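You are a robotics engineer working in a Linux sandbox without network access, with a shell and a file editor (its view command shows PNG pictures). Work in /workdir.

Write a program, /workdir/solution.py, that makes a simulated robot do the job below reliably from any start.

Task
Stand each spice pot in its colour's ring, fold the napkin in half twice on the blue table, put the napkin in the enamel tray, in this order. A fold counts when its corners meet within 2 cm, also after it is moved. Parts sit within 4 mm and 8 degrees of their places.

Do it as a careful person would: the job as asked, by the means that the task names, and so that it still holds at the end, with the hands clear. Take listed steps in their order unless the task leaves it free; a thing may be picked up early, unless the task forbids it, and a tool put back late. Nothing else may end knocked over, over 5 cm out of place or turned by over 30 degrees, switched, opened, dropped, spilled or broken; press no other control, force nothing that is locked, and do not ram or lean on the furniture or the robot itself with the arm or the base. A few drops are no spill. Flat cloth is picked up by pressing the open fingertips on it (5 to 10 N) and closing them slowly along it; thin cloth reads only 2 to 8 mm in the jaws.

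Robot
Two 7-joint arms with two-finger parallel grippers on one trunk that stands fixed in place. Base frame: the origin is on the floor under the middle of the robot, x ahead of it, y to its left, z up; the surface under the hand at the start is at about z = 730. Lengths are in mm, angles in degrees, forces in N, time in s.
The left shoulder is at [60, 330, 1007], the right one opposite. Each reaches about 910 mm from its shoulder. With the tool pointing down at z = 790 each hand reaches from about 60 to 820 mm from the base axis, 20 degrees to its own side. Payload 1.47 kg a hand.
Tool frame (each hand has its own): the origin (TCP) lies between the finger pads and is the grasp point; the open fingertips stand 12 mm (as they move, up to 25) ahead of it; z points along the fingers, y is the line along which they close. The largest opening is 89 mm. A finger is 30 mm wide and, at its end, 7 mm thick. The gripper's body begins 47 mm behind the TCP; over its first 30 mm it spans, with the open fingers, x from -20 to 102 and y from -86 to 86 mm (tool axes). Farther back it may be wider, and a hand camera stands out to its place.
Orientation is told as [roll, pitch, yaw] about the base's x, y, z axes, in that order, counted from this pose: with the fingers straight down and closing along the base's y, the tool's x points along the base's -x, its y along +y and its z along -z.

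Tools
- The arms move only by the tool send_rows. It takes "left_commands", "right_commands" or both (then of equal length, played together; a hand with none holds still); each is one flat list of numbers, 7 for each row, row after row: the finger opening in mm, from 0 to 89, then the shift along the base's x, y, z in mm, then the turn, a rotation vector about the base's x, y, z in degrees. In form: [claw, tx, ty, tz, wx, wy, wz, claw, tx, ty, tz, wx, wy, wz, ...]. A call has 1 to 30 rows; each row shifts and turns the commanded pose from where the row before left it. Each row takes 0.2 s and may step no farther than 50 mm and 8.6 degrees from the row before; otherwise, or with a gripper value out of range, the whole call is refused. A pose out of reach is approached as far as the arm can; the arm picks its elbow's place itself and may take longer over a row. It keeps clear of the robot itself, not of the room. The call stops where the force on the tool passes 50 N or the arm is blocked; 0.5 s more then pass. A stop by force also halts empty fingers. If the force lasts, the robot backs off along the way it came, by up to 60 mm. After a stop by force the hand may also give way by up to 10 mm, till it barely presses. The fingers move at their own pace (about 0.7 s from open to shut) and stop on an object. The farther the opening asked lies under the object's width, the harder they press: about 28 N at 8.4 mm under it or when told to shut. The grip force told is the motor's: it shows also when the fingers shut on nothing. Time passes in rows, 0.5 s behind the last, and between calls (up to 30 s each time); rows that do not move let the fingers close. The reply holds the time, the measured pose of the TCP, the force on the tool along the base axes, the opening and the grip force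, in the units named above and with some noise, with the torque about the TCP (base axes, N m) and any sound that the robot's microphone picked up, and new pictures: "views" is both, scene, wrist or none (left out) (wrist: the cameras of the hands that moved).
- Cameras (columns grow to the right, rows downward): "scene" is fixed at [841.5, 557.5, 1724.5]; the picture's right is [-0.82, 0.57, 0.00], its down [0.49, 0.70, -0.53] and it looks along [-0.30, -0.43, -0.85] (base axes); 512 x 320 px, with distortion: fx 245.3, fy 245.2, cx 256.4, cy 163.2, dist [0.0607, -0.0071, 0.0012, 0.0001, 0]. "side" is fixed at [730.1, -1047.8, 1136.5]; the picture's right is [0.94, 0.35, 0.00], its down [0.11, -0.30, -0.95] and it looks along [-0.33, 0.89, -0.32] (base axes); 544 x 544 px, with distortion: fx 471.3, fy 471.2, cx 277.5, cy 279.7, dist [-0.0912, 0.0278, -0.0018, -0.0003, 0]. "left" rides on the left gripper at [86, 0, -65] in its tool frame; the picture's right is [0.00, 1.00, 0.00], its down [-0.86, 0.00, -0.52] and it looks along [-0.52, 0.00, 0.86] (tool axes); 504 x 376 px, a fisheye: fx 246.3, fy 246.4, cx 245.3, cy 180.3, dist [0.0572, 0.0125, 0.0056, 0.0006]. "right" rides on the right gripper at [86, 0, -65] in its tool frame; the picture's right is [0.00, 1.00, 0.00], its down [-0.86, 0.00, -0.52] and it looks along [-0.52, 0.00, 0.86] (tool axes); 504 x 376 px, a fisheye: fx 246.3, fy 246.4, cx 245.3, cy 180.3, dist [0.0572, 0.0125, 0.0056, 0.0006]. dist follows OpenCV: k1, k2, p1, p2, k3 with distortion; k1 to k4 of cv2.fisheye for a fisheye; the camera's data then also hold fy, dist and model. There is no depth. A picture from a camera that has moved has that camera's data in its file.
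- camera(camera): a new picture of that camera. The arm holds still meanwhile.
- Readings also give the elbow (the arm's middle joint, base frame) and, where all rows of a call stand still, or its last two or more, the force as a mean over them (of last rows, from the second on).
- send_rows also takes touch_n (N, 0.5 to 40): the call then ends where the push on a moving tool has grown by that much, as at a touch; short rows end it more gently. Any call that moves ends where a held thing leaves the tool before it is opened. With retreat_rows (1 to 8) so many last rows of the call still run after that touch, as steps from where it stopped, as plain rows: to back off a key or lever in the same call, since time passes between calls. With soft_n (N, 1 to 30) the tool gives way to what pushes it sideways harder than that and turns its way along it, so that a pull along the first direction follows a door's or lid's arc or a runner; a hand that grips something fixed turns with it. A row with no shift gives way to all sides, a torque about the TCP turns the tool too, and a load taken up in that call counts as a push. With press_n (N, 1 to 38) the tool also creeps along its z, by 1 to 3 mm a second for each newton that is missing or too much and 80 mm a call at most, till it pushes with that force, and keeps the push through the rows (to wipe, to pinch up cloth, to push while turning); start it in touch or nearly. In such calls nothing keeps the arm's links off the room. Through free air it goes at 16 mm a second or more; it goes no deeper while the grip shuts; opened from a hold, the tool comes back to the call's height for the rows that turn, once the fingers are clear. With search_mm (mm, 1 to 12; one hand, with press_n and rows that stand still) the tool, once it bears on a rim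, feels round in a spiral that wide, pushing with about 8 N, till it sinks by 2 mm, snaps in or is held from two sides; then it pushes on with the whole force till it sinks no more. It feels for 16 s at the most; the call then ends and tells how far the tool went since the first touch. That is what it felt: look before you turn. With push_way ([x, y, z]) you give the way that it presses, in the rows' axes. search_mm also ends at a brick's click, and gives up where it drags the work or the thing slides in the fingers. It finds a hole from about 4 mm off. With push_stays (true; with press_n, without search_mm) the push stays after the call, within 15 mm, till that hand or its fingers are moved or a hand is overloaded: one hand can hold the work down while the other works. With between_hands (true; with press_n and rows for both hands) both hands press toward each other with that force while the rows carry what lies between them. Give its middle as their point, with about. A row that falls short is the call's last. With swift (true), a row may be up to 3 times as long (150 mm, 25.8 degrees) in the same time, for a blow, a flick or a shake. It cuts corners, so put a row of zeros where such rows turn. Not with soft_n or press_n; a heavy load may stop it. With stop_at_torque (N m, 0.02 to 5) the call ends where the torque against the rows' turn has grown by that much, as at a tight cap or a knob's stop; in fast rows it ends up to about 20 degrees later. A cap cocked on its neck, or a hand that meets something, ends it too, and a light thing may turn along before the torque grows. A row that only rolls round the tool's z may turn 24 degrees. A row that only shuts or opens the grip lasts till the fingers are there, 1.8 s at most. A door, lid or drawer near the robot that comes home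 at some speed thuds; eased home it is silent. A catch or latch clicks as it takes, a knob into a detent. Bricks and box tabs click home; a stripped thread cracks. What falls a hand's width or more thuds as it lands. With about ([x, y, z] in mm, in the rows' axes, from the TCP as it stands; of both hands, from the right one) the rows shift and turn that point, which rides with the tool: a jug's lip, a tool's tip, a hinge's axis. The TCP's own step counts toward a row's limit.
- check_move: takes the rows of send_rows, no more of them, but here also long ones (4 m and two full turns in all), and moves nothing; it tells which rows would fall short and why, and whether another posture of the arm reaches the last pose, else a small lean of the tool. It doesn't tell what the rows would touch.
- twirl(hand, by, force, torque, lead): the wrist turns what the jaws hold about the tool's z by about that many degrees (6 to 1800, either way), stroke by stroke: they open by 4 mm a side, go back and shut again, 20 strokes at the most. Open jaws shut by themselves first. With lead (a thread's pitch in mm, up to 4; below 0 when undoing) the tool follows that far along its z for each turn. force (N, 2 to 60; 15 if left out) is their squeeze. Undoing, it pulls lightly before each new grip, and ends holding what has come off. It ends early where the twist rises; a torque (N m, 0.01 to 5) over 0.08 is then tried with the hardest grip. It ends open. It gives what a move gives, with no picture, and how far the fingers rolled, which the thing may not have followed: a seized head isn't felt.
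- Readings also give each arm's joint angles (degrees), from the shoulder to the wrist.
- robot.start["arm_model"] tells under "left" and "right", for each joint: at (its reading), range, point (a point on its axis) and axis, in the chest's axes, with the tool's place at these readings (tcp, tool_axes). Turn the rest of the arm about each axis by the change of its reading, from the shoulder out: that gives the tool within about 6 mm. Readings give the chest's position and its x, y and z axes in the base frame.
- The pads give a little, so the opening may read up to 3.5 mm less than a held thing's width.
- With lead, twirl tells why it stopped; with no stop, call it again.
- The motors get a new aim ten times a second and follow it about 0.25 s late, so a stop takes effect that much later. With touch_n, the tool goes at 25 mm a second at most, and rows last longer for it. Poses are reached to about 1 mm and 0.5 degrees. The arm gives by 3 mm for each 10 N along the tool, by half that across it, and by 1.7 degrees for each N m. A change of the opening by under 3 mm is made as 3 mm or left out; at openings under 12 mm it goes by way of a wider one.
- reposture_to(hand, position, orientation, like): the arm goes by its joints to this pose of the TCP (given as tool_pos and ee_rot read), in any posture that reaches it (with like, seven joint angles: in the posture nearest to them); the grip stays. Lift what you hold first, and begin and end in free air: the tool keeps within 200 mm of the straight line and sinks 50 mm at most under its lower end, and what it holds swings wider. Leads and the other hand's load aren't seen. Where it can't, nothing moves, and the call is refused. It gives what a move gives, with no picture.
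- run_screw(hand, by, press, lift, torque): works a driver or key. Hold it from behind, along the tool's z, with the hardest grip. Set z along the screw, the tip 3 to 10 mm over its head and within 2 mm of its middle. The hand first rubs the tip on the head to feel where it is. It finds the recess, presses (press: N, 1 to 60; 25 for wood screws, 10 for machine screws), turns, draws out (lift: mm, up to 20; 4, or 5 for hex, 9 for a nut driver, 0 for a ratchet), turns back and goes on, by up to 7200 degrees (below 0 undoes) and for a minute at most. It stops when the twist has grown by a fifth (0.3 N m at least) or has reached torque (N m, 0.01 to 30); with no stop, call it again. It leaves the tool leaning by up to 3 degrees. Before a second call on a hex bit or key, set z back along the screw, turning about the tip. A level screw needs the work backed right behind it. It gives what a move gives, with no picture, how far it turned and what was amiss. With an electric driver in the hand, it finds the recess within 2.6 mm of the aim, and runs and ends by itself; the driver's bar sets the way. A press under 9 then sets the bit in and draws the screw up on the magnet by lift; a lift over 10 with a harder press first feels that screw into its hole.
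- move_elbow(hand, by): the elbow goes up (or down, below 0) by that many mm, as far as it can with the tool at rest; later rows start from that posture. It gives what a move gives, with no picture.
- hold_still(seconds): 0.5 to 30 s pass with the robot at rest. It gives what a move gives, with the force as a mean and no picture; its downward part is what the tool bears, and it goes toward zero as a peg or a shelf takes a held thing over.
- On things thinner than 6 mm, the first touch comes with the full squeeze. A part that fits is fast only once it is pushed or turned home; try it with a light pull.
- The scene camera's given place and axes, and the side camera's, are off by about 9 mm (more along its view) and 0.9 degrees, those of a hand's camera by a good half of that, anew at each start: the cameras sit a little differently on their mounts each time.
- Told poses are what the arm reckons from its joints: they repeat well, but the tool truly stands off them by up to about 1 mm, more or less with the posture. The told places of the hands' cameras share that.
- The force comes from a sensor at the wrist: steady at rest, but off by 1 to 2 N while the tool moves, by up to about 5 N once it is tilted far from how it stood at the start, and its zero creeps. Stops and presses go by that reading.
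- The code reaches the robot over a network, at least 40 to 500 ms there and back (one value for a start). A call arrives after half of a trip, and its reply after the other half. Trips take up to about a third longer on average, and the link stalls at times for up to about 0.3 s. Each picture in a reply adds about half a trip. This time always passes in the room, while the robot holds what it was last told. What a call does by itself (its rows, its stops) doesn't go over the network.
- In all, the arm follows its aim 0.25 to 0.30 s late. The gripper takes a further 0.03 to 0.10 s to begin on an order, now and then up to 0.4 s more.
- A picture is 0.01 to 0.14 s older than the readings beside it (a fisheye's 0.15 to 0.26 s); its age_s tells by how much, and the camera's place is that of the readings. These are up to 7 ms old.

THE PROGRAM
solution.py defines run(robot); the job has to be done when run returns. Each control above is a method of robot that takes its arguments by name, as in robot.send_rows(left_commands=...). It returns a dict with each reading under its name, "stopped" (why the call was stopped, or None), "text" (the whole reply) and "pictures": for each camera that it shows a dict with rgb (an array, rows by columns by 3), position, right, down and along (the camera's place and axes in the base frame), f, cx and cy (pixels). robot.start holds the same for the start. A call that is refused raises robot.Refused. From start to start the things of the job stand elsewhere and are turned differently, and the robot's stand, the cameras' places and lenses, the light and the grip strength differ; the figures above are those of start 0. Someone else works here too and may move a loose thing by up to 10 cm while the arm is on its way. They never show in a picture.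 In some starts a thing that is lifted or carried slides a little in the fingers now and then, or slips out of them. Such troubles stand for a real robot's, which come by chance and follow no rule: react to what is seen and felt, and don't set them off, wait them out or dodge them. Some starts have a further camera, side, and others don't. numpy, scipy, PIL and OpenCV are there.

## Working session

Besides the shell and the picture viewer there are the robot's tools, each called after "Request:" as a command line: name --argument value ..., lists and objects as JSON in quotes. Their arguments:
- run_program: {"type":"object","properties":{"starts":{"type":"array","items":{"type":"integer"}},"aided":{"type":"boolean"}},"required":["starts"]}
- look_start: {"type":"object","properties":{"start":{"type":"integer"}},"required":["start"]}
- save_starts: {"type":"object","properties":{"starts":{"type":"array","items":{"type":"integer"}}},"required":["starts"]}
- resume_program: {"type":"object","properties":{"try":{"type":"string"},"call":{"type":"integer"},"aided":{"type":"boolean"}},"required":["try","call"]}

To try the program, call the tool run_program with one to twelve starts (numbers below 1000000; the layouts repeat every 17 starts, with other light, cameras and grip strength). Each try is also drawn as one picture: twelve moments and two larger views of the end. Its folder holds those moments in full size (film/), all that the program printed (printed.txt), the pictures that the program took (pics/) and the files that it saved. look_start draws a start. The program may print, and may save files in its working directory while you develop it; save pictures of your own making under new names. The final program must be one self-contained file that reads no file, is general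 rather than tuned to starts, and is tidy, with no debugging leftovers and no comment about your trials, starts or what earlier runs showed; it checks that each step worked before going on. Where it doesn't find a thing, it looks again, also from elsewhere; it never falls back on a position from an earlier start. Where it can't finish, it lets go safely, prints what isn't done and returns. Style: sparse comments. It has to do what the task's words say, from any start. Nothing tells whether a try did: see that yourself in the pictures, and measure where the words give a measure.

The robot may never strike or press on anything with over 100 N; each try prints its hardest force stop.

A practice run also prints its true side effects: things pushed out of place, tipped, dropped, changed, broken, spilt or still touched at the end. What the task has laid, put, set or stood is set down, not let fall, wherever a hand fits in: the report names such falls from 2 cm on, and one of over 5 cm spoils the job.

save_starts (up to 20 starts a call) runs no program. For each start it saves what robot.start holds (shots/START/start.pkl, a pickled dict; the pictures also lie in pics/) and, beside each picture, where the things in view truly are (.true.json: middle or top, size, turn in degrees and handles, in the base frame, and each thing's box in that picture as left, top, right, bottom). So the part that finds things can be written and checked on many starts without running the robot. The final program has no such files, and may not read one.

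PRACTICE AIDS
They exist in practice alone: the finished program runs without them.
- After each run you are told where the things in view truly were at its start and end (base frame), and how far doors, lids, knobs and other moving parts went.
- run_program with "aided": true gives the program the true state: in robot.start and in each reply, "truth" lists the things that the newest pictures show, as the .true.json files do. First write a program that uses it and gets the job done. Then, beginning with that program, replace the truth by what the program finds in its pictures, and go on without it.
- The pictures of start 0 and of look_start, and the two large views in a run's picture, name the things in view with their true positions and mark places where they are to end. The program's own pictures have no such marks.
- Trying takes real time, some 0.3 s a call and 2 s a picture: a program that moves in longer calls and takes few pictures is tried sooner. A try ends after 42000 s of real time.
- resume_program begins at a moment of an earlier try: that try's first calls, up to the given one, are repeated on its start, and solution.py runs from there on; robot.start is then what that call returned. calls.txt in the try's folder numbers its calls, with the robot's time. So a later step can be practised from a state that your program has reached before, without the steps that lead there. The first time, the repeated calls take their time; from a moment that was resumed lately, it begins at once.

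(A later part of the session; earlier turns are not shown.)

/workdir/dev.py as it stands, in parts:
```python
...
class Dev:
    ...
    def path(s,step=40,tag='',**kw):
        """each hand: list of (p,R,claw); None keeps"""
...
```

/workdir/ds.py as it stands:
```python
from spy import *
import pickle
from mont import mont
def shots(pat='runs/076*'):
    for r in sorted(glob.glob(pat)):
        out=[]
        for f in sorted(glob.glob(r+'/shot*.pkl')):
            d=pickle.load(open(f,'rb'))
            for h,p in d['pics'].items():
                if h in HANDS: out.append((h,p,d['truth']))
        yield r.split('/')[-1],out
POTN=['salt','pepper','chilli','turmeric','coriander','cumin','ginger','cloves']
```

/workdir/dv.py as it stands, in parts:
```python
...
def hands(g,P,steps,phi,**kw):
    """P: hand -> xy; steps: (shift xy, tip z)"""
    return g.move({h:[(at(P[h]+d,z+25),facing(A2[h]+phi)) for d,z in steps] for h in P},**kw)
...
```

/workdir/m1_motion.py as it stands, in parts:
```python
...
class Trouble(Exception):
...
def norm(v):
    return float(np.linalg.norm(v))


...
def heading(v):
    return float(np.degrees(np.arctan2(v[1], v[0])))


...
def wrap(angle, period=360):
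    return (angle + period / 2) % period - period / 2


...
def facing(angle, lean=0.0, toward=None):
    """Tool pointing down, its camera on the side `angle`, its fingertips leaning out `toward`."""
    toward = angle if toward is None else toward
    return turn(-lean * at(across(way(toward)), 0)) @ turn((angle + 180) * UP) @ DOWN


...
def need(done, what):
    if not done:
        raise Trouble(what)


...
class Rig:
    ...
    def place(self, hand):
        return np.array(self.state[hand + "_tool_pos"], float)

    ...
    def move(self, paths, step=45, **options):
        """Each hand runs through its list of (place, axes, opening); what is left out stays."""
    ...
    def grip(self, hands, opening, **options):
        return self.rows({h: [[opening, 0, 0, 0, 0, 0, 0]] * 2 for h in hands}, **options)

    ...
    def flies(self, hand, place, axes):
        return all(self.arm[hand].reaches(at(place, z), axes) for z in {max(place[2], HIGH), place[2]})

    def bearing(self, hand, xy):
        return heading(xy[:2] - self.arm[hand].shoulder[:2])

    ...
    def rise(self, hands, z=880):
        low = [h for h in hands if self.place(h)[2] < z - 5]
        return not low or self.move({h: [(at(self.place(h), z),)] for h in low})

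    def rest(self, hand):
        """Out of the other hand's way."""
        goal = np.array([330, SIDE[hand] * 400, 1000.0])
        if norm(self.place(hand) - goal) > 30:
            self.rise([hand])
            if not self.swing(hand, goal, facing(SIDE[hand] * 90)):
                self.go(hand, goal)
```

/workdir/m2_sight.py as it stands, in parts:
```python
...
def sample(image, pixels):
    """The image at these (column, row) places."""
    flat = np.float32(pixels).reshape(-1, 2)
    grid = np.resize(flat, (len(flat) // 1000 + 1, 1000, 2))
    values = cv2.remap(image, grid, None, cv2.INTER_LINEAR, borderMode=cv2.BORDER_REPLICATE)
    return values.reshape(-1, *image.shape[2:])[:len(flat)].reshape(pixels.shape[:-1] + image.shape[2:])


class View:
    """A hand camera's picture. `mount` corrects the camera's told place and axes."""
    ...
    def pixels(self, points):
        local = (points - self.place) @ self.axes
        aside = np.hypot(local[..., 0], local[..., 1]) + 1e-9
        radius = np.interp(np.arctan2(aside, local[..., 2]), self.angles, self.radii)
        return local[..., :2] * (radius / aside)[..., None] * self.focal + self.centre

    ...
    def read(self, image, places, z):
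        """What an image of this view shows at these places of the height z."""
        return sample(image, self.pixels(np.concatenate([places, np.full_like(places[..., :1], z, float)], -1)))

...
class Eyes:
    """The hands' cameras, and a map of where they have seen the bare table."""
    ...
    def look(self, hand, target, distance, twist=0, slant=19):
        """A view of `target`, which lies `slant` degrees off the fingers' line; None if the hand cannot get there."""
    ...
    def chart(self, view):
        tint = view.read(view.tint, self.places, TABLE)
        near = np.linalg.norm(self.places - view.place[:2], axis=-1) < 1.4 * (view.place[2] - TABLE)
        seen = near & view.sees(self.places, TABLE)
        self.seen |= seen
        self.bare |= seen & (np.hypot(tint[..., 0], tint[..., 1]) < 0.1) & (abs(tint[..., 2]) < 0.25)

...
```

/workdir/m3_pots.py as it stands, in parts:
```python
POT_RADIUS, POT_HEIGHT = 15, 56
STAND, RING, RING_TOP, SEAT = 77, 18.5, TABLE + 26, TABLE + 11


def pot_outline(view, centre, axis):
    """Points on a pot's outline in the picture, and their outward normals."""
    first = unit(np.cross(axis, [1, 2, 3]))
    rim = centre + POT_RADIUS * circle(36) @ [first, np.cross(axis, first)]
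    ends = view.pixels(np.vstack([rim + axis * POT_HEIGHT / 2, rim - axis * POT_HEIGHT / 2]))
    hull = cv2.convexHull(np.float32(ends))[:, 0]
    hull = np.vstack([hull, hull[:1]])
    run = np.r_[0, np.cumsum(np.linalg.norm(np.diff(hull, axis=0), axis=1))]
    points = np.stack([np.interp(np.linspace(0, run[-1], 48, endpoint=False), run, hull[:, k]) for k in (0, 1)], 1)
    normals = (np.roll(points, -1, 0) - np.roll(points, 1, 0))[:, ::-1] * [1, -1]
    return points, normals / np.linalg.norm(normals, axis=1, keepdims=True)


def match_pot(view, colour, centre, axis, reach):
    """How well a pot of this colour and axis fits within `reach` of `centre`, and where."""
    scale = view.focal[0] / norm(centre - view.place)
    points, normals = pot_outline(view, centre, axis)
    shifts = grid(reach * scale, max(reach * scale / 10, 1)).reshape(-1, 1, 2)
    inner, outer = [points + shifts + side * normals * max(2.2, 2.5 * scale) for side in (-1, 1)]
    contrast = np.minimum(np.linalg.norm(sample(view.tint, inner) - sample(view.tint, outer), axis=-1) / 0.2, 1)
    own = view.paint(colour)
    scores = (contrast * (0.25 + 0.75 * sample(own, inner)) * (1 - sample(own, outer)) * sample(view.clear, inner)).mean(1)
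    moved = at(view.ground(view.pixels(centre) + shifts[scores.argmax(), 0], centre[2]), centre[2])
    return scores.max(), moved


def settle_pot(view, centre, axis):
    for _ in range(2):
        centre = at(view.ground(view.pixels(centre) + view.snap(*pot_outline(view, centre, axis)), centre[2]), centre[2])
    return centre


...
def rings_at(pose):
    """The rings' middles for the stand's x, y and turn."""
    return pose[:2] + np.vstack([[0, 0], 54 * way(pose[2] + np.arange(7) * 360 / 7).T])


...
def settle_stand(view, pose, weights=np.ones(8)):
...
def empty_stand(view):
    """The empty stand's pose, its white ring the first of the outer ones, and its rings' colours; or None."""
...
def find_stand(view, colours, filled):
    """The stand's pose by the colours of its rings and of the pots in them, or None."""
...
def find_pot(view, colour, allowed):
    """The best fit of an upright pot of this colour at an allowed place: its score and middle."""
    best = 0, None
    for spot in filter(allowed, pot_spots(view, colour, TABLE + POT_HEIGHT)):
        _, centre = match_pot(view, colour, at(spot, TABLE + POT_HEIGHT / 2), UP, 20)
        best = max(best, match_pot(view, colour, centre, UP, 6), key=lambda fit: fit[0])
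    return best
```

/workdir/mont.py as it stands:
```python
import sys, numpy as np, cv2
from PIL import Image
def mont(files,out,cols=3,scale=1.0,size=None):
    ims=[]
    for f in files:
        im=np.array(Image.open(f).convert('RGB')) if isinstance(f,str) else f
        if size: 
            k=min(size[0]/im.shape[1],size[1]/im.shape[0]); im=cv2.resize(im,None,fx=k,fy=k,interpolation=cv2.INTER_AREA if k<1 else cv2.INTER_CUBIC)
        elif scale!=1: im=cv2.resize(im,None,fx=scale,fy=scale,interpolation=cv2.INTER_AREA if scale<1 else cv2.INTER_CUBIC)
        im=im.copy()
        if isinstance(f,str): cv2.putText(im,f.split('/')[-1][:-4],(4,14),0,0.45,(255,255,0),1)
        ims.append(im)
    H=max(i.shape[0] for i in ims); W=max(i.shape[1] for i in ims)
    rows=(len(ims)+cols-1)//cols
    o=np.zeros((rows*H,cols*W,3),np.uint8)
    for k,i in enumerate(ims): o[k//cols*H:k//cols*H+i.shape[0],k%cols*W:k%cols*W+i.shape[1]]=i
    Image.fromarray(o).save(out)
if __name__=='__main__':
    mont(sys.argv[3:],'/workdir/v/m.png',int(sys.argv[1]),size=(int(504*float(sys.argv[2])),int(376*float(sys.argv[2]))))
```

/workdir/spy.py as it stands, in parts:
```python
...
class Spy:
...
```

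View /workdir/start0/pics/000_scene.png

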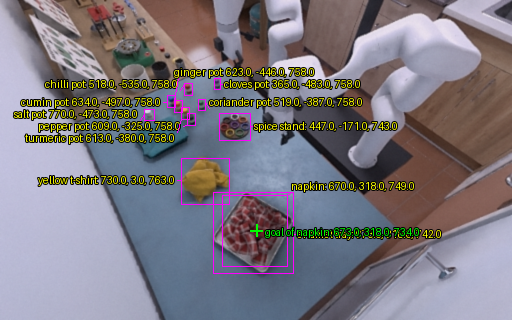

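```bash
cd /workdir; ls -la --time-style=full-iso runs | tail -30; nproc; free -g; sed -n 1,400p runs/077_start13/log.txt | cut -c1-170 | head -120
```

```text
drwxr-xr-x   4 agent agent 4096 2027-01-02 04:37:47.561823149 +0000 068_start16
drwxr-xr-x   4 agent agent 4096 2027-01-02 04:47:48.997845131 +0000 069_start0
drwxr-xr-x   4 agent agent 4096 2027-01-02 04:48:14.861846076 +0000 069_start12
drwxr-xr-x   4 agent agent 4096 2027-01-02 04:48:01.641845593 +0000 069_start2
drwxr-xr-x   4 agent agent 4096 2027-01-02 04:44:47.805838508 +0000 069_start9
drwxr-xr-x   4 agent agent 4096 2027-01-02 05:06:33.749886240 +0000 070_start0
drwxr-xr-x   4 agent agent 4096 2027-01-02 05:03:25.225879349 +0000 070_start12
drwxr-xr-x   4 agent agent 4096 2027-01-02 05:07:26.069888152 +0000 070_start13
drwxr-xr-x   4 agent agent 4096 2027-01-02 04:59:39.925871115 +0000 070_start2
drwxr-xr-x   4 agent agent 4096 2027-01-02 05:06:44.497886632 +0000 070_start4
drwxr-xr-x   4 agent agent 4096 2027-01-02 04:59:57.601871761 +0000 070_start7
drwxr-xr-x   4 agent agent 4096 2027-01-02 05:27:03.825931198 +0000 071_start4
drwxr-xr-x   4 agent agent 4096 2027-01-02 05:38:29.729956267 +0000 072_start12
drwxr-xr-x   4 agent agent 4096 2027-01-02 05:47:34.301976171 +0000 073_start2
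drwxr-xr-x   4 agent agent 4096 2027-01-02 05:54:40.005991730 +0000 074_start7
drwxr-xr-x   4 agent agent 4096 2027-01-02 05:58:23.873999912 +0000 075_start5
drwxr-xr-x   4 agent agent 4096 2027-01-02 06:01:20.886006382 +0000 076_start102
drwxr-xr-x   4 agent agent 4096 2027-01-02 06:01:23.146006464 +0000 076_start103
drwxr-xr-x   4 agent agent 4096 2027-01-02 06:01:36.302006945 +0000 076_start104
drwxr-xr-x   4 agent agent 4096 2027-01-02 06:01:23.314006470 +0000 076_start105
drwxr-xr-x   4 agent agent 4096 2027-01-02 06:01:13.754006121 +0000 076_start106
drwxr-xr-x   4 agent agent 4096 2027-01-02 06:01:13.630006117 +0000 076_start107
drwxr-xr-x   4 agent agent 4096 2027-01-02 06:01:32.298006799 +0000 076_start108
drwxr-xr-x   4 agent agent 4096 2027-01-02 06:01:14.762006158 +0000 076_start109
drwxr-xr-x   4 agent agent 4096 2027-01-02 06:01:30.698006740 +0000 076_start110
drwxr-xr-x   4 agent agent 4096 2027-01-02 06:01:32.194006795 +0000 076_start111
drwxr-xr-x   4 agent agent 4096 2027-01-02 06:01:29.062006681 +0000 076_start113
drwxr-xr-x   4 agent agent 4096 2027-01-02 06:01:28.118006646 +0000 076_start117
drwxr-xr-x   4 agent agent 4096 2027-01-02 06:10:52.874027287 +0000 077_start0
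drwxr-xr-x   4 agent agent 4096 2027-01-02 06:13:54.802033937 +0000 077_start13
2
               total        used        free      shared  buff/cache   available
Mem:               3           0           3           0           0           3
Swap:              0           0           0
1 repo  3s t5  |l [ 330  400 1000] y-90 F[0 0 0] gap88.8 g0 q[-16 -40   1 146   1  74  75] e290
2 repo  2s t9  |r [ 461 -243 1005] y-168 F[0 0 0] gap88.8 g0 q[ 15 -13  -3 124  -1  69   1] e-336
3 camera {'camera': 'right'}
4 repo  1s t11  |r [ 459 -305  956] y140 F[0 0 0] gap88.8 g0 q[  6 -12  -3 132   0  61  44] e-334
5 camera {'camera': 'right'}
6 repo  2s t14  |r [ 430 -242  890] y65 F[0 0 0] gap88.8 g0 q[ 10 -11   4 142   1  49 128] e-327
7 send  1s t15  |r [ 430 -241  873] y65 F[0 0 0] gap88.8 g0
8 camera {'camera': 'right'}
9 send  1s t16  |r [ 430 -241  890] y65 F[0 0 0] gap88.8 g0
10 repo  2s t19  |r [ 389 -256  890] y155 F[0 0 0] gap88.8 g0 q[ 13 -20  -1 150   0  49  38] e-342
11 send  1s t20  |r [ 390 -256  872] y155 F[0 0 0] gap88.8 g0
12 camera {'camera': 'right'}
13 send  1s t21  |r [ 390 -256  890] y155 F[0 0 0] gap88.8 g0
14 repo  2s t24  |r [ 404 -297  890] y-115 F[0 0 0] gap88.8 g0 q[  6 -18  -1 149   0  49 -59] e-335
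15 send  1s t25  |r [ 404 -297  872] y-115 F[0 0 0] gap88.8 g0
16 camera {'camera': 'right'}
17 send  1s t26  |r [ 404 -296  891] y-115 F[0 0 0] gap88.8 g0
18 repo  1s t28  |r [ 437 -283  892] y-35 F[0 0 0] gap88.8 g0 q[  10  -11   -3  142   -1   49 -137] e-333
19 camera {'camera': 'right'}
20 repo  2s t32  |r [ 378 -315  990] y-130 F[0 0 0] gap88.8 g0 q[  3 -31   0 142   0  69 -47] e-336
21 camera {'camera': 'right'}
   ## cal 6 [-4.1  1.5 -0.5  0.3 -0.3  0.4] [ 416.5 -263.5  279. ] 0.29598685542138903
22 repo  2s t35  |r [ 330 -400 1000] y90 F[0 0 0] gap88.8 g0 q[-15 -40   0 146   0  74  75] e-291
23 repo  2s t38  |l [ 386 -215 1020] y121 F[0 0 0] gap88.8 g0 q[58 35  2 59 -1 86  0] e149
24 camera {'camera': 'left'}
25 repo  1s t40  |l [ 413 -258  928] y121 F[0 0 0] gap88.8 g0 q[58 38  2 73 -2 59  1] e143
26 camera {'camera': 'left'}
27 repo  1s t42  |l [ 381 -244 1000] y51 F[0 0 0] gap88.8 g0 q[ 58  29   3  75  -2  66 -67] e168
28 camera {'camera': 'left'}
29 repo  2s t47  |l [ 415 -222 1001] y-169 F[0 0 0] gap88.8 g0 q[58 29 -2 75  1 66 67] e171
30 camera {'camera': 'left'}
   ## cal 4 [-4.3  2.9 -2.5 -0.2  0.4  0.8] 0.865037380675875
31 repo  2s t50  |l [ 330  400 1000] y-90 F[0 0 0] gap88.8 g0 q[-15 -40   0 146   0  74  75] e291
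32 repo  1s t53  |r [ 461 -243 1005] y-168 F[0 0 0] gap88.8 g0 q[ 12 -13   0 124   0  69   0] e-332
33 camera {'camera': 'right'}
34 repo  1s t55  |r [ 459 -298  956] y140 F[0 0 0] gap88.8 g0 q[  3 -13   1 132   0  60  44] e-330
35 camera {'camera': 'right'}
36 repo  2s t58  |r [ 429 -236  890] y66 F[0 0 0] gap88.8 g0 q[ 12 -11   2 142   0  49 129] e-329
37 send  1s t59  |r [ 429 -236  873] y66 F[0 0 0] gap88.8 g0
38 camera {'camera': 'right'}
39 send  1s t60  |r [ 429 -236  891] y66 F[0 0 0] gap88.8 g0
40 repo  1s t63  |r [ 389 -251  890] y156 F[0 0 0] gap88.8 g0 q[ 14 -20  -1 150   0  49  38] e-343
41 send  1s t64  |r [ 389 -252  873] y155 F[0 0 0] gap88.8 g0
42 camera {'camera': 'right'}
43 send  1s t65  |r [ 389 -252  890] y155 F[0 0 0] gap88.8 g0
44 repo  2s t68  |r [ 404 -291  890] y-114 F[0 0 0] gap88.8 g0 q[  7 -18  -1 148   0  49 -59] e-336
45 send  0s t68  |r [ 404 -292  873] y-115 F[0 0 0] gap88.8 g0
46 camera {'camera': 'right'}
47 send  1s t70  |r [ 404 -292  889] y-115 F[0 0 0] gap88.8 g0
48 repo  1s t72  |r [ 437 -278  892] y-34 F[ 0  0 -1] gap88.8 g0 q[  11  -11   -3  142   -1   49 -137] e-334
49 camera {'camera': 'right'}
50 repo  2s t75  |r [ 378 -310  989] y-130 F[0 0 0] gap88.8 g0 q[  4 -31   0 142   0  69 -47] e-338
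51 camera {'camera': 'right'}
   ## cal 6 [-2.9  0.7 -0.6  0.1 -0.8  0.7] [ 416.5 -263.5  278.5] 0.3381458982524974
52 repo  2s t79  |r [ 330 -400 1000] y90 F[0 0 0] gap88.8 g0 q[-15 -40   0 146   0  74  75] e-290
53 repo  2s t82  |l [ 386 -216 1020] y121 F[0 0 0] gap88.8 g0 q[58 35  1 59 -1 86  0] e148
54 camera {'camera': 'left'}
55 repo  1s t84  |l [ 413 -258  928] y121 F[ 0 -1 -1] gap88.8 g0 q[58 38  2 73 -1 59  1] e142
56 camera {'camera': 'left'}
57 repo  1s t87  |l [ 381 -244 1001] y51 F[0 0 0] gap88.8 g0 q[ 59  29   2  74  -2  66 -67] e167
58 camera {'camera': 'left'}
59 repo  2s t91  |l [ 416 -222 1001] y-169 F[0 0 0] gap88.8 g0 q[58 29 -2 75  1 66 68] e170
60 camera {'camera': 'left'}
   ## cal 4 [-2.8  1.1 -1.3 -0.5  0.1  1.3] 0.4710082733393827
61 repo  2s t95  |l [ 331  399 1000] y-90 F[0 0 0] gap88.8 g0 q[-15 -40   0 146   0  74  75] e292
62 repo  1s t97  |r [ 460 -243 1006] y-168 F[0 0 0] gap88.8 g0 q[ 12 -13   0 124   0  69   0] e-332
63 camera {'camera': 'right'}
64 repo  2s t101  |r [ 731 -246 1005] y-173 F[0 0 0] gap88.8 g0 q[ 6 56  2 26 -2 98  0] e-297
65 camera {'camera': 'right'}
66 repo  2s t104  |r [ 685 -572 1006] y159 F[0 0 0] gap88.8 g0 q[-19  32  -3  69   2  69  -1] e-399
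67 camera {'camera': 'right'}
68 repo  2s t107  |r [ 426 -598 1005] y144 F[0 0 0] gap88.8 g0 q[-30  -4  -7 116   0  69   0] e-350
69 camera {'camera': 'right'}
   ## survey {'purple': (0.86, [568.0, -145.0]), 'white': (1.0, [540.0, -375.0]), 'black': (0.87, [856.0, -467.0]), 'red': (0.97, [788.0, -599.0]), 'yellow': (0.88, [568.
   ## --- purple
70 repo  2s t111  |r [ 540 -156  891] y-160 F[0 0 0] gap88.8 g0 q[ 20  12   0 115   0  53   0] e-291
71 send  1s t112  |r [ 539 -153  860] y-160 F[0 0 0] gap88.8 g0
72 camera {'camera': 'right'}
   ## pot purple [ 570.1 -147.3] 0.8 20.047037931352317 0
73 send  1s t114  |r [ 570 -148  819] y-160 F[0 0 0] gap48.1 g0
74 send touch_n=4 1s t116  |r [ 571 -147  778] y-160 F[0 0 0] gap48.5 g0
75 send  1s t118  |r [ 570 -147  778] y-160 F[0 0 0] gap30.0 g24
76 send  1s t119  |r [ 570 -148  891] y-160 F[ 0  0 -1] gap30.0 g24
77 send  2s t121  |r [ 362 -273  889] y-169 F[0 0 0] gap30.0 g24
78 camera {'camera': 'right'}
   ## stand [ 416.8 -263.7  278.3] [ 417.4 -263.1  279. ]
79 send  2s t124  |r [ 418 -264  812] y-170 F[1 0 2] gap29.6 g18
80 send touch_n=3 1s t125 stopped in row 1 (right hand): the force on the tool changed |r [ 417 -264  813] y-170 F[0 0 1] gap29.6 g22
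   ## rim
81 send press_n=8 search_mm=5 19s t142  |r [ 423 -267  812] y-169 F[2 3 5] gap29.6 g23
     > the right tool went since the first touch: [5.0, -2.9, 0.0]
   ## depth 23.5
82 send  1s t144  |r [ 423 -267  812] y-169 F[0 0 0] gap40.3 g0
83 send  1s t145  |r [ 420 -269  886] y-170 F[0 0 0] gap40.3 g0
84 send  1s t146  |r [ 420 -269  886] y-170 F[0 0 0] gap87.7 g0
   ## --- black
85 repo  2s t149  |r [ 827 -462  890] y170 F[0 0 0] gap87.7 g0 q[-10  48   0  71   1  31  -1] e-372
86 send  1s t150  |r [ 825 -462  860] y170 F[ 0  0 -1] gap87.7 g0
87 camera {'camera': 'right'}
   ## pot black [ 854.7 -465.9] 1.0 -9.758142620746021 30
88 send  1s t152  |r [ 855 -466  820] y170 F[0 0 0] gap47.7 g0
89 send touch_n=4 1s t154  |r [ 855 -466  778] y170 F[0 0 0] gap47.7 g0
90 send  1s t156  |r [ 855 -466  778] y170 F[0 0 0] gap19.6 g0
91 send  1s t157  |r [ 855 -466  778] y170 F[0 0 0] gap47.7 g0
92 send  1s t159  |r [ 855 -466  889] y170 F[0 0 0] gap47.7 g0
93 send  1s t162  |r [ 855 -466  890] y170 F[0 0 0] gap87.7 g0
94 repo  1s t163  |r [ 826 -461  890] y170 F[0 0 0] gap87.7 g0 q[-9 47  0 72  1 31 -1] e-371
95 send  1s t165  |r [ 825 -461  861] y170 F[0 0 0] gap87.7 g0
96 camera {'camera': 'right'}
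   ## pot black [ 767.6 -477.5] 0.89 -9.70234728102638 30
97 send  1s t167  |r [ 824 -460  888] y170 F[0 0 0] gap87.7 g0
98 repo  1s t169  |r [ 738 -472  890] y168 F[1 0 0] gap87.7 g0 q[-11  41  -1  74   1  55  -1] e-375
99 send  1s t170  |r [ 739 -472  861] y168 F[0 0 0] gap87.7 g0
100 camera {'camera': 'right'}
   ## pot black [ 769.1 -478.5] 0.77 -11.779894485770377 10
101 send  1s t172  |r [ 769 -478  819] y168 F[0 0 0] gap47.7 g0
102 send touch_n=4 1s t174  |r [ 769 -479  778] y168 F[0 0 0] gap47.7 g0
103 send  2s t176  |r [ 769 -479  779] y168 F[0 0 2] gap30.0 g25
104 send  1s t178  |r [ 769 -479  889] y168 F[0 0 0] gap30.0 g25
105 send  3s t181  |r [ 440 -330  889] y-120 F[ 0  0 -1] gap30.0 g25
```

```bash
cd /workdir; ls runs/077_start13 | head -80; cat runs/077_start13/printed.txt | head -30; sed -n 120,400p runs/077_start13/log.txt | cut -c1-150 | grep -E "##|>|touch" | head -80
```

```text
calls.txt
film
film.png
log.txt
pics
printed.txt
shot001.pkl
shot002.pkl
shot003.pkl
shot004.pkl
shot005.pkl
shot006.pkl
shot007.pkl
shot008.pkl
shot009.pkl
shot010.pkl
shot011.pkl
shot012.pkl
shot013.pkl
shot014.pkl
shot015.pkl
shot016.pkl
shot017.pkl
shot018.pkl
shot019.pkl
shot020.pkl
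shot021.pkl
shot022.pkl
shot023.pkl
shot024.pkl
shot025.pkl
shot026.pkl
shot027.pkl
shot028.pkl
shot029.pkl
shot030.pkl
shot031.pkl
shot032.pkl
shot033.pkl
shot034.pkl
shot035.pkl
shot036.pkl
shot037.pkl
shot038.pkl
shot039.pkl
shot040.pkl
shot041.pkl
shot042.pkl
shot043.pkl
shot044.pkl
shot045.pkl
solution.py
   ## stand [ 421.9 -265.8  274.3] [ 423.  -266.2  273. ]
108 send touch_n=3 2s t185 stopped in row 1 (right hand): the force on the tool changed |r [ 466 -296  791] y-120 F[0 0 1] gap29.6 g25
   ## depth 1.6000000000000227
   ## --- blue
   ## pot blue [ 629.8 -433.4] 0.89 -10.503274895243196 0
116 send touch_n=4 2s t197  |r [ 629 -433  777] y170 F[0 0 0] gap48.5 g0
   ## stand [ 421.6 -266.6  274.1] [ 422.3 -266.3  273. ]
122 send touch_n=3 2s t207 stopped in row 1 (right hand): the force on the tool changed |r [ 368 -258  789] y-98 F[0 0 1] gap30.0 g23
   ## depth -0.39999999999997726
   ## --- green
   ## pot green [ 636.1 -506. ] 0.81 -17.094418187704253 0
130 send touch_n=4 2s t220  |r [ 636 -506  778] y163 F[0 0 0] gap48.5 g0
   ## stand [ 421.7 -266.3  274.3] [ 422.  -265.8  273. ]
136 send touch_n=3 2s t232 stopped in row 1 (right hand): the force on the tool changed |r [ 395 -220  791] y-150 F[0 0 1] gap30.0 g23
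   ## depth 1.6000000000000227
   ## --- red
   ## pot red [ 787.2 -598.6] 0.95 -20.29341869715677 20
144 send touch_n=4 1s t246  |r [ 786 -598  778] y160 F[0 0 0] gap48.1 g0
   ## stand [ 422.  -264.9  274.3] [ 424.3 -263.9  273. ]
150 send touch_n=3 2s t258 stopped in row 1 (right hand): the force on the tool changed |r [ 474 -249  790] y107 F[0 0 0] gap30.0 g24
   ## depth 0.5
   ## --- orange
   ## pot orange [ 566.4 -432.7] 0.76 -56.245805865849356 0
158 send touch_n=4 1s t270  |r [ 566 -432  778] y124 F[0 0 0] gap48.1 g0
   ## stand [ 422.1 -266.5  274.2] [ 422.7 -266.7  273. ]
164 send touch_n=3 2s t281 stopped in row 1 (right hand): the force on the tool changed |r [ 382 -303  790] y133 F[0 0 1] gap30.0 g24
   ## depth 0.7000000000000455
   ## --- yellow
   ## pot yellow [ 568.  -492.5] 0.77 -17.82377791107436 0
172 send touch_n=4 2s t292  |r [ 568 -492  779] y162 F[0 0 0] gap48.1 g0
   ## stand [ 421.7 -265.6  274.2] [ 423.3 -265.5  273. ]
178 send touch_n=3 2s t302 stopped in row 1 (right hand): the force on the tool changed |r [ 441 -216  791] y158 F[0 0 1] gap29.6 g23
   ## depth 1.7000000000000455
   ## --- white
   ## pot white [ 539.2 -377.1] 0.82 -5.378942143897924 0
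186 send touch_n=4 1s t315  |r [ 539 -376  778] y175 F[0 0 0] gap48.1 g0
   ## stand [ 421.1 -266.8  275.8] [ 421.3 -266.6  276. ]
192 send touch_n=3 2s t324 stopped in row 1 (right hand): the force on the tool changed |r [ 427 -320  790] y-176 F[0 0 1] gap30.0 g24
   ## depth 1.5
```

```bash
cd /workdir; sed -n 76,86p runs/077_start13/calls.txt | cut -c1-200; cat > solution.py <<'E'
import sys; sys.path.insert(0,'/workdir')
from spy import *
def run(robot):
    S=Spy(robot); g=Rig(S)
    S.camera(camera='right'); print(S.T['cloves pot']); print(g.place('right'))
    g.claw['right']=20
    g.go('right',at(g.place('right'),HIGH)); S.camera(camera='right'); print(S.T['cloves pot']); print(g.place('right'))
E
```

```text
76 118.8 s send_rows
77 121.3 s send_rows
78 121.5 s camera
79 123.5 s send_rows
80 124.7 s send_rows
81 142.0 s send_rows
82 143.7 s send_rows
83 144.8 s send_rows
84 146.3 s send_rows
85 149.1 s reposture_to
86 150.2 s send_rows
```

Request:
resume_program --try "077_start13" --call 80 --aided true

```text
start 13: the program ran to its end; ended at 126 s after 3 calls; force stops 0; side effects: sp cloves is still touched; picture: runs/078_start13/film.png
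truly, at the start (base frame, mm): spice stand middle [417.0, -263.0, 743.0], turned -81.0 degrees; salt pot middle [539.0, -377.0, 758.0], turned 176.0 degrees; pepper pot middle [856.0, -465.0, 758.0], turned 2.0 degrees; chilli pot middle [788.0, -598.0, 758.0], turned 139.0 degrees; turmeric pot middle [568.0, -492.0, 758.0], turned 66.0 degrees; coriander pot middle [636.0, -505.0, 758.0], turned 23.0 degrees; cumin pot middle [630.0, -433.0, 758.0], turned 44.0 degrees; ginger pot middle [567.0, -432.0, 758.0], turned -78.0 degrees; cloves pot middle [570.0, -147.0, 758.0], turned -159.0 degrees; napkin middle [519.0, 296.0, 749.0], its own corners [[436.0, 386.0, 735.0], [416.0, 179.0, 735.0], [586.0, 182.0, 735.0], [610.0, 402.0, 735.0]], 39% lying open; blue table top [690.0, -5.0, 730.0], turned -90.0 degrees; linen tray top [521.0, 295.0, 734.0], turned -88.0 degrees; enamel tray middle [521.0, 295.0, 742.0], turned -88.0 degrees; inner sleeve middle [520.0, -715.0, 767.0], turned 0.0 degrees; flame spreader middle [505.0, -810.0, 743.0], turned 0.0 degrees; yellow t-shirt middle [780.0, 3.0, 763.0], its own corners (two of the hem, then the upper outer ends) [[727.0, -76.0, 732.0], [707.0, 99.0, 735.0], [775.0, 70.0, 731.0], [783.0, -19.0, 731.0]], the middle of its top edge [797.0, 67.0, 732.0], 18% lying open
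truly, at the end (base frame, mm): spice stand middle [416.0, -263.0, 743.0], turned -81.0 degrees; salt pot middle [539.0, -377.0, 758.0], turned 176.0 degrees; pepper pot middle [856.0, -465.0, 758.0], turned 2.0 degrees; chilli pot middle [788.0, -598.0, 758.0], turned 139.0 degrees; turmeric pot middle [568.0, -492.0, 758.0], turned 66.0 degrees; coriander pot middle [636.0, -505.0, 758.0], turned 23.0 degrees; cumin pot middle [630.0, -433.0, 758.0], turned 44.0 degrees; ginger pot middle [567.0, -432.0, 758.0], turned -78.0 degrees; cloves pot middle [417.0, -264.0, 847.0], turned -164.0 degrees; napkin middle [519.0, 296.0, 749.0], its own corners [[436.0, 386.0, 735.0], [416.0, 179.0, 735.0], [586.0, 182.0, 735.0], [610.0, 402.0, 735.0]], 39% lying open; blue table top [690.0, -5.0, 730.0], turned -90.0 degrees; linen tray top [521.0, 295.0, 734.0], turned -88.0 degrees; enamel tray middle [521.0, 295.0, 742.0], turned -88.0 degrees; folded teal t-shirt middle [828.0, -312.0, 761.0], turned -89.0 degrees; folded teal t-shirt middle [839.0, -319.0, 740.0], turned -91.0 degrees
```

```bash
cd /workdir; cat runs/078_start13/log.txt | cut -c1-250; ls runs/078_start13/pics; python3 - <<'E'
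from mont import mont
import glob,cv2,numpy as np
from PIL import Image
fs=sorted(glob.glob('runs/078_start13/pics/*right.png'))[-2:]+['runs/077_start13/pics/078_right.png']
print(fs)
import os
fs=[f for f in fs if os.path.exists(f)]
mont([cv2.resize(np.array(Image.open(f).convert('RGB'))[130:376,120:380],None,fx=2,fy=2,interpolation=cv2.INTER_CUBIC) for f in fs],'v/m.png',3)
E
```

```text
1 camera {'camera': 'right'}
{'name': 'cloves pot', 'centre': [416.0, -264.0, 770.0], 'size': [30.0, 30.0, 56.0], 'yaw': -164.0, 'tilt': 0, 'foot_top_z': [742.0, 798.0]}
[ 416.9 -264.1  812.7]
2 send  1s t126  |r [ 417 -264  889] y-170 F[ 0  0 -1] gap29.6 g22
3 camera {'camera': 'right'}
{'name': 'cloves pot', 'centre': [416.0, -264.0, 847.0], 'size': [30.0, 30.0, 56.0], 'yaw': -164.0, 'tilt': 0, 'foot_top_z': [819.0, 875.0]}
[ 416.8 -264.3  889.1]
101_right.json
101_right.png
103_right.json
103_right.png
['runs/078_start13/pics/101_right.png', 'runs/078_start13/pics/103_right.png', 'runs/077_start13/pics/078_right.png']
```

View /workdir/v/m.png

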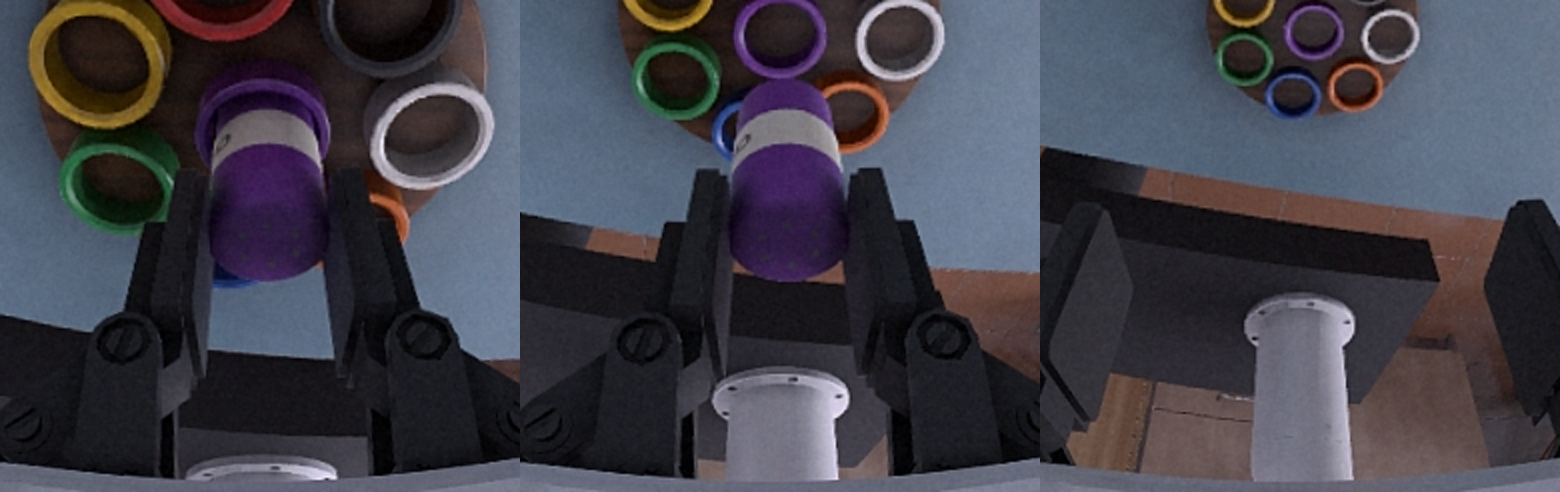

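```bash
cd /workdir; cat > t9.py <<'E'
from ds import *
ims=[];pr=[]
for name,sh in list(shots('runs/077_start13'))+list(shots('runs/078_start13')):
    for k,(h,p,T) in enumerate(sh):
        held=[n for n in POTN if n+' pot' in T and norm(np.array(T[n+' pot']['centre'])[:2]-p['position'][:2])<140 and T[n+' pot']['centre'][2]>(800 if name[2]=='7' else 0) and (name[2]=='7' or n=='cloves')]
        if h=='right' and held:
            v=View(p,np.array([-3.5,1,-.5,.2,-.5,.5]),30); c=np.array(T[held[0]+' pot']['centre'])
            tool=v.told@np.array([[0,1,0],[-0.857,0,-0.515],[-0.515,0,0.857]]); tcp=p['position']-tool@CAMERA
            a=heading(v.place-tcp); zz=np.arange(45,-45,-.25); 
            pts=np.array([[at(tcp[:2]+15*way(a+b),c[2]+z) for b in range(-60,61,1)] for z in zz])
            ims.append(np.uint8(sample(v.image,v.pixels(pts)))); print(name,k,held,c,tcp)
mont(ims,'v/m.png',10)
E
python3 t9.py
```

```text
077_start13 27 ['cloves'] [ 362. -273.  869.] [ 363.4 -273.5  889.8]
077_start13 31 ['pepper'] [ 440. -330.  869.] [ 440.5 -329.2  890.3]
077_start13 33 ['cumin'] [ 362. -311.  872.] [ 361.8 -311.4  890.8]
077_start13 35 ['coriander'] [ 348. -247.  870.] [ 348.8 -247.3  890.8]
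077_start13 37 ['chilli'] [ 464. -219.  871.] [ 463.  -218.8  891.4]
077_start13 39 ['ginger'] [ 346. -261.  872.] [ 345.8 -261.9  892.1]
077_start13 41 ['turmeric'] [ 391. -195.  869.] [ 392.  -196.4  890.4]
077_start13 43 ['salt'] [ 371. -323.  871.] [ 372.1 -323.5  891.6]
078_start13 0 ['cloves'] [ 416. -264.  770.] [ 418.1 -264.4  813.1]
078_start13 1 ['cloves'] [ 416. -264.  847.] [ 418.2 -264.3  890.1]
```

View /workdir/v/m.png

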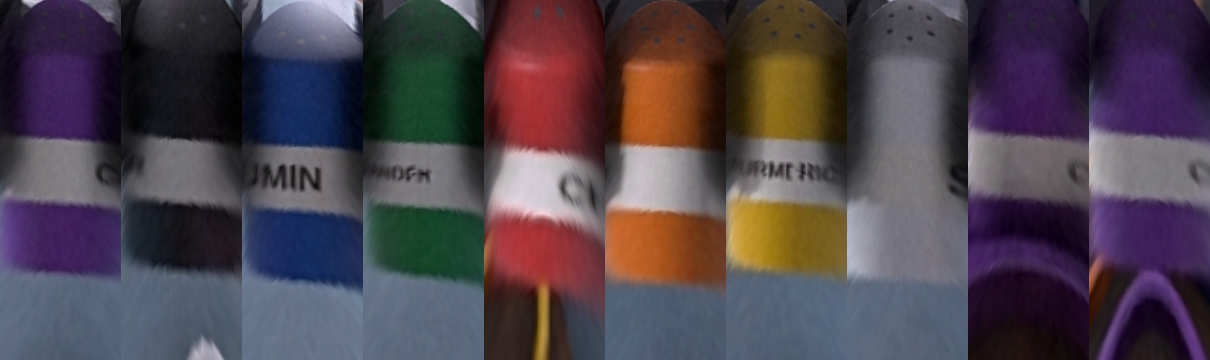

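```bash
cd /workdir; python3 - <<'E'
s=open('m3_pots.py').read()
s=s.replace("POT_RADIUS, POT_HEIGHT = 15, 56\n","POT_RADIUS, POT_HEIGHT, CAP = 15, 56, 21.5\n")
s=s.replace("def pot_outline(view, centre, axis):","def pot_outline(view, centre, axis, length=POT_HEIGHT):")
s=s.replace("rim + axis * POT_HEIGHT / 2, rim - axis * POT_HEIGHT / 2","rim + axis * length / 2, rim - axis * length / 2")
s=s.replace("def match_pot(view, colour, centre, axis, reach):","def match_pot(view, colour, centre, axis, reach, length=POT_HEIGHT):")
s=s.replace("    points, normals = pot_outline(view, centre, axis)\n    shifts","    points, normals = pot_outline(view, centre, axis, length)\n    shifts")
s=s.replace('''def settle_pot(''','''def match_cap(view, colour, spot, floor, reach):
    """How well the cap of a pot that stands on `floor` fits near `spot`, and how far off it is."""
    score, centre = match_pot(view, colour, at(spot, floor + POT_HEIGHT - CAP / 2), UP, reach, CAP)
    return score, norm(centre[:2] - spot)


def settle_pot(''')
open('m3_pots.py','w').write(s)
E
cat > m4_spices.py <<'E'
GRIP = POT_HEIGHT - 10
SURVEY = [(430, -250), (700, -250), (700, -580), (400, -580), (430, 50), (700, 50)]


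class Spices:
    """The right hand stands the pots in their rings."""

    def __init__(self, rig, eyes):
        self.rig, self.eyes = rig, eyes
        self.stand, self.colours, self.filled, self.spots = None, None, set(), {}

    def sight_stand(self):
        for spot in SURVEY:
            view = self.eyes.look("right", at(spot, TABLE), 360)
            found = view and empty_stand(view)
            if found:
                self.stand, self.colours = found
                return
        raise Trouble("the spice stand was not found")

    def views_of_stand(self, hand, looks):
        views = filter(None, (self.eyes.look(hand, at(self.stand, RING_TOP), *look) for look in looks))
        return [(view, found[0]) for view in views if (found := empty_stand(view))]

    def calibrate(self):
        """Finds the stand, and from several views of it how the cameras truly sit on the hands."""
        rig, eyes = self.rig, self.eyes
        for _ in range(3):
            rig.rest("left")
            self.sight_stand()
            seen = self.views_of_stand("right", [(300, -50, 28), (190, -125, 17), (190, -35, 17), (190, 55, 17),
                                                 (210, 135, 17), (300, 40, 5)])
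            if len(seen) < 3:
                continue
            eyes.mount["right"], self.stand, misfit = calibrate(*zip(*seen))
            print("   ## cal", len(seen), eyes.mount["right"], self.stand, misfit)
            rig.rest("right")
            seen = self.views_of_stand("left", [(330, 0, 5), (260, 0, 25), (330, -70, 19), (330, 70, 19)])
            if misfit < 0.8 and seen:
                eyes.mount["left"], _, misfit = calibrate(*zip(*seen), fixed=self.stand)
                print("   ## cal", len(seen), eyes.mount["left"], misfit)
                if misfit < 1.5:
                    return rig.rest("left")
        raise Trouble("the cameras could not be checked against the spice stand")

    def track_stand(self, view, colour=None):
        """Notes the stand's pose; tells whether the view shows it."""
        pose = view and find_stand(view, self.colours, self.filled)
        if pose is not None:
            weights = [(c not in self.filled) * (1 + (c == colour)) for c in self.colours]
            self.stand = settle_stand(view, pose, np.array(weights))
        print("   ## stand", self.stand, pose)
        return pose is not None

    def seek_stand(self):
        need(any(self.track_stand(self.eyes.look("right", at(spot, TABLE), 330)) for spot in [self.stand, *SURVEY]),
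             "the spice stand was not found again")

    def ring(self, colour):
        return rings_at(self.stand)[self.colours.index(colour)]

    def loose(self, spot):
        return norm(spot - self.stand[:2]) > STAND + 8 and self.eyes.room(spot, small=90) > 0

    def survey(self, colours):
        """Looks over the table till pots of all these colours are seen."""
        best = dict.fromkeys(colours, (0.3, None))
        for count, spot in enumerate(SURVEY):
            if count >= 4 and all(centre is not None for _, centre in best.values()):
                break
            if view := self.eyes.look("right", at(spot, TABLE), 360):
                self.eyes.chart(view)
                for colour in colours:
                    best[colour] = max(best[colour], find_pot(view, colour, self.loose), key=lambda fit: fit[0])
        print("   ## survey", {c: (round(float(s), 2), None if p is None else p[:2].round().tolist()) for c, (s, p) in best.items()})
        self.spots.update({c: centre[:2] for c, (_, centre) in best.items() if centre is not None})

    def approach(self, colour):
        """The heading and lean of the hand that leave its fingers most room round this pot."""
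        spot, out = self.spots[colour], self.rig.bearing("right", self.spots[colour])
        others = np.array([s for c, s in self.spots.items() if c != colour] + [[0, 0]])
        choices = []
        for twist in range(-90, 91, 15):
            fingers = spot + np.array([[x, y] for x in (-15, 0, 15) for y in (-36, -25, 25, 36)]) @ [way(out + twist), way(out + twist + 90)]
            room = min(np.linalg.norm(fingers[:, None] - others, axis=-1).min() - POT_RADIUS, self.eyes.room(fingers, 70).min() + 5, 18)
            choices += [(abs(twist) / 30 + abs(lean) / 3 - room, out + twist, lean) for lean in (0, 10, 20, 30, 40)]
        for _, angle, lean in sorted(choices):
            if self.rig.flies("right", at(spot, TABLE + GRIP), facing(angle, lean)):
                return angle, lean
        raise Trouble(f"the {colour} pot is out of reach")

    def holds(self):
        return 25 < self.rig.gap("right") < 33

    def let_go(self, opening=40):
        self.rig.grip(["right"], opening)
        self.rig.rise(["right"], HIGH)
        self.rig.grip(["right"], OPEN)

    def take(self, colour):
        """Picks the pot up; gives the hand's lean."""
        rig = self.rig
        for attempt in range(5):
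            need(colour in self.spots, f"the {colour} pot was not found")
            angle, lean = self.approach(colour)
            guess, axes = self.spots[colour], facing(angle, lean)
            need(rig.fly("right", at(guess - 30 * way(angle), TABLE + 130), axes), f"the hand could not get over the {colour} pot")
            view = self.eyes.view("right")
            score, centre = find_pot(view, colour, self.loose)
            if score < 0.4:
                print("   ## not seen", colour, score)
                self.survey([colour])
                continue
            self.spots[colour] = spot = settle_pot(view, centre, UP)[:2]
            print("   ## pot", colour, spot, round(score, 2), angle, lean)
            if norm(spot - guess) > 12:
                continue
            rig.move({"right": [(at(spot, TABLE + z), axes, 48) for z in (115, 90)]})
            if rig.go("right", at(spot, TABLE + GRIP), touch_n=4):
                score, off = match_cap(self.eyes.view("right"), colour, spot, TABLE, 10)
                print("   ## between", round(score, 2), round(off, 1))
                if attempt > 1 or score > 0.15 and off < 4:
                    rig.grip(["right"], 20)
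                    if self.holds():
                        need(rig.rise(["right"], HIGH) and self.holds(), f"the {colour} pot slipped from the fingers")
                        return lean
            self.let_go(48)
        raise Trouble(f"the {colour} pot could not be picked up")

    def carry(self, spot, angle, lean):
        """Takes the held pot over `spot`, upright, the wrist turning through its middle."""
        rig = self.rig
        middle = (rig.place("right")[:2] + spot) / 2
        twists = [wrap(a - rig.bearing("right", p)) for a, p in ((heading(rig.axes("right")[:, 0]), rig.place("right")), (angle, spot))]
        moved = rig.move({"right": [(at(middle, HIGH), facing(rig.bearing("right", middle) + np.mean(twists), lean)),
                                    (at(spot, HIGH), facing(angle, lean))]}, step=35)
        need(moved and self.holds(), "a pot was lost on its way")

    def lower(self, spot, floor):
        """Lowers the held pot till it bears; tells how much higher than meant that is."""
        rig = self.rig
        rig.go("right", at(spot, SEAT + POT_HEIGHT + GRIP + 25), step=25)
        rig.go("right", at(spot, floor + GRIP - 7), touch_n=3)
        need(self.holds(), "a pot slipped from the fingers")
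        return rig.place("right")[2] - floor - GRIP

    def slid(self, colour):
        """How far the held pot has slid down between the fingers."""
        view, place = self.eyes.view("right"), self.rig.place("right")
        return max(range(0, 36, 2), key=lambda s: match_cap(view, colour, place[:2], place[2] - GRIP - s, 1)[0])

    def put(self, colour, lean):
        rig = self.rig
        for _ in range(5):
            ring, out = self.ring(colour), rig.bearing("right", self.stand)
            angle = out + wrap(heading(ring - self.stand[:2]) + 90 - out, 180) * (colour != self.colours[0])
            self.carry(ring - (55 - lean) * way(angle), angle, lean)
            if not self.track_stand(self.eyes.view("right"), colour):
                self.seek_stand()
            elif norm(self.ring(colour) - ring) < 10:
                early = self.lower(self.ring(colour), SEAT)
                print("   ## depth", early, self.slid(colour))
                if abs(early) < 5 or abs(early - self.slid(colour)) < 7 < early:
                    self.let_go()
                    print("   ## seated", match_cap(self.eyes.view("right"), colour, self.ring(colour), SEAT, 12))
                    self.filled.add(colour)
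                    del self.spots[colour]
                    return
                rig.rise(["right"], HIGH)
        raise Trouble(f"the {colour} pot did not go into its ring")
E
cat > solution.py <<'E'
import sys; sys.path.insert(0,'/workdir')
from spy import *
def run(robot):
    S=Spy(robot); g=Rig(S); e=Eyes(g); sp=Spices(g,e)
    sp.calibrate(); sp.survey(list(COLOURS))
    for c in ['purple','black','blue','green','red','orange','yellow','white']:
        print('   ## ---',c)
        try: sp.put(c,sp.take(c))
        except Trouble as t:
            print('   ## TROUBLE',t); S.camera(camera='right'); g.rise(['right'],HIGH); g.grip(['right'],OPEN); e.look('right',at(g.place('right'),TABLE),300)
            print('   ##',[S.T[n] for n in S.T if n.endswith(' pot') and S.T[n]['tilt']>5])
    for tw,sl in((0,8),(90,19),(-90,30)):
        v=e.look('right',at(sp.stand,TABLE),260,tw,sl)
        if v: sp.track_stand(v); print('   ## final',[np.round(match_cap(v,c,sp.ring(c),SEAT,12),2).tolist() for c in sp.colours])
E
```

```text
(no output)
```

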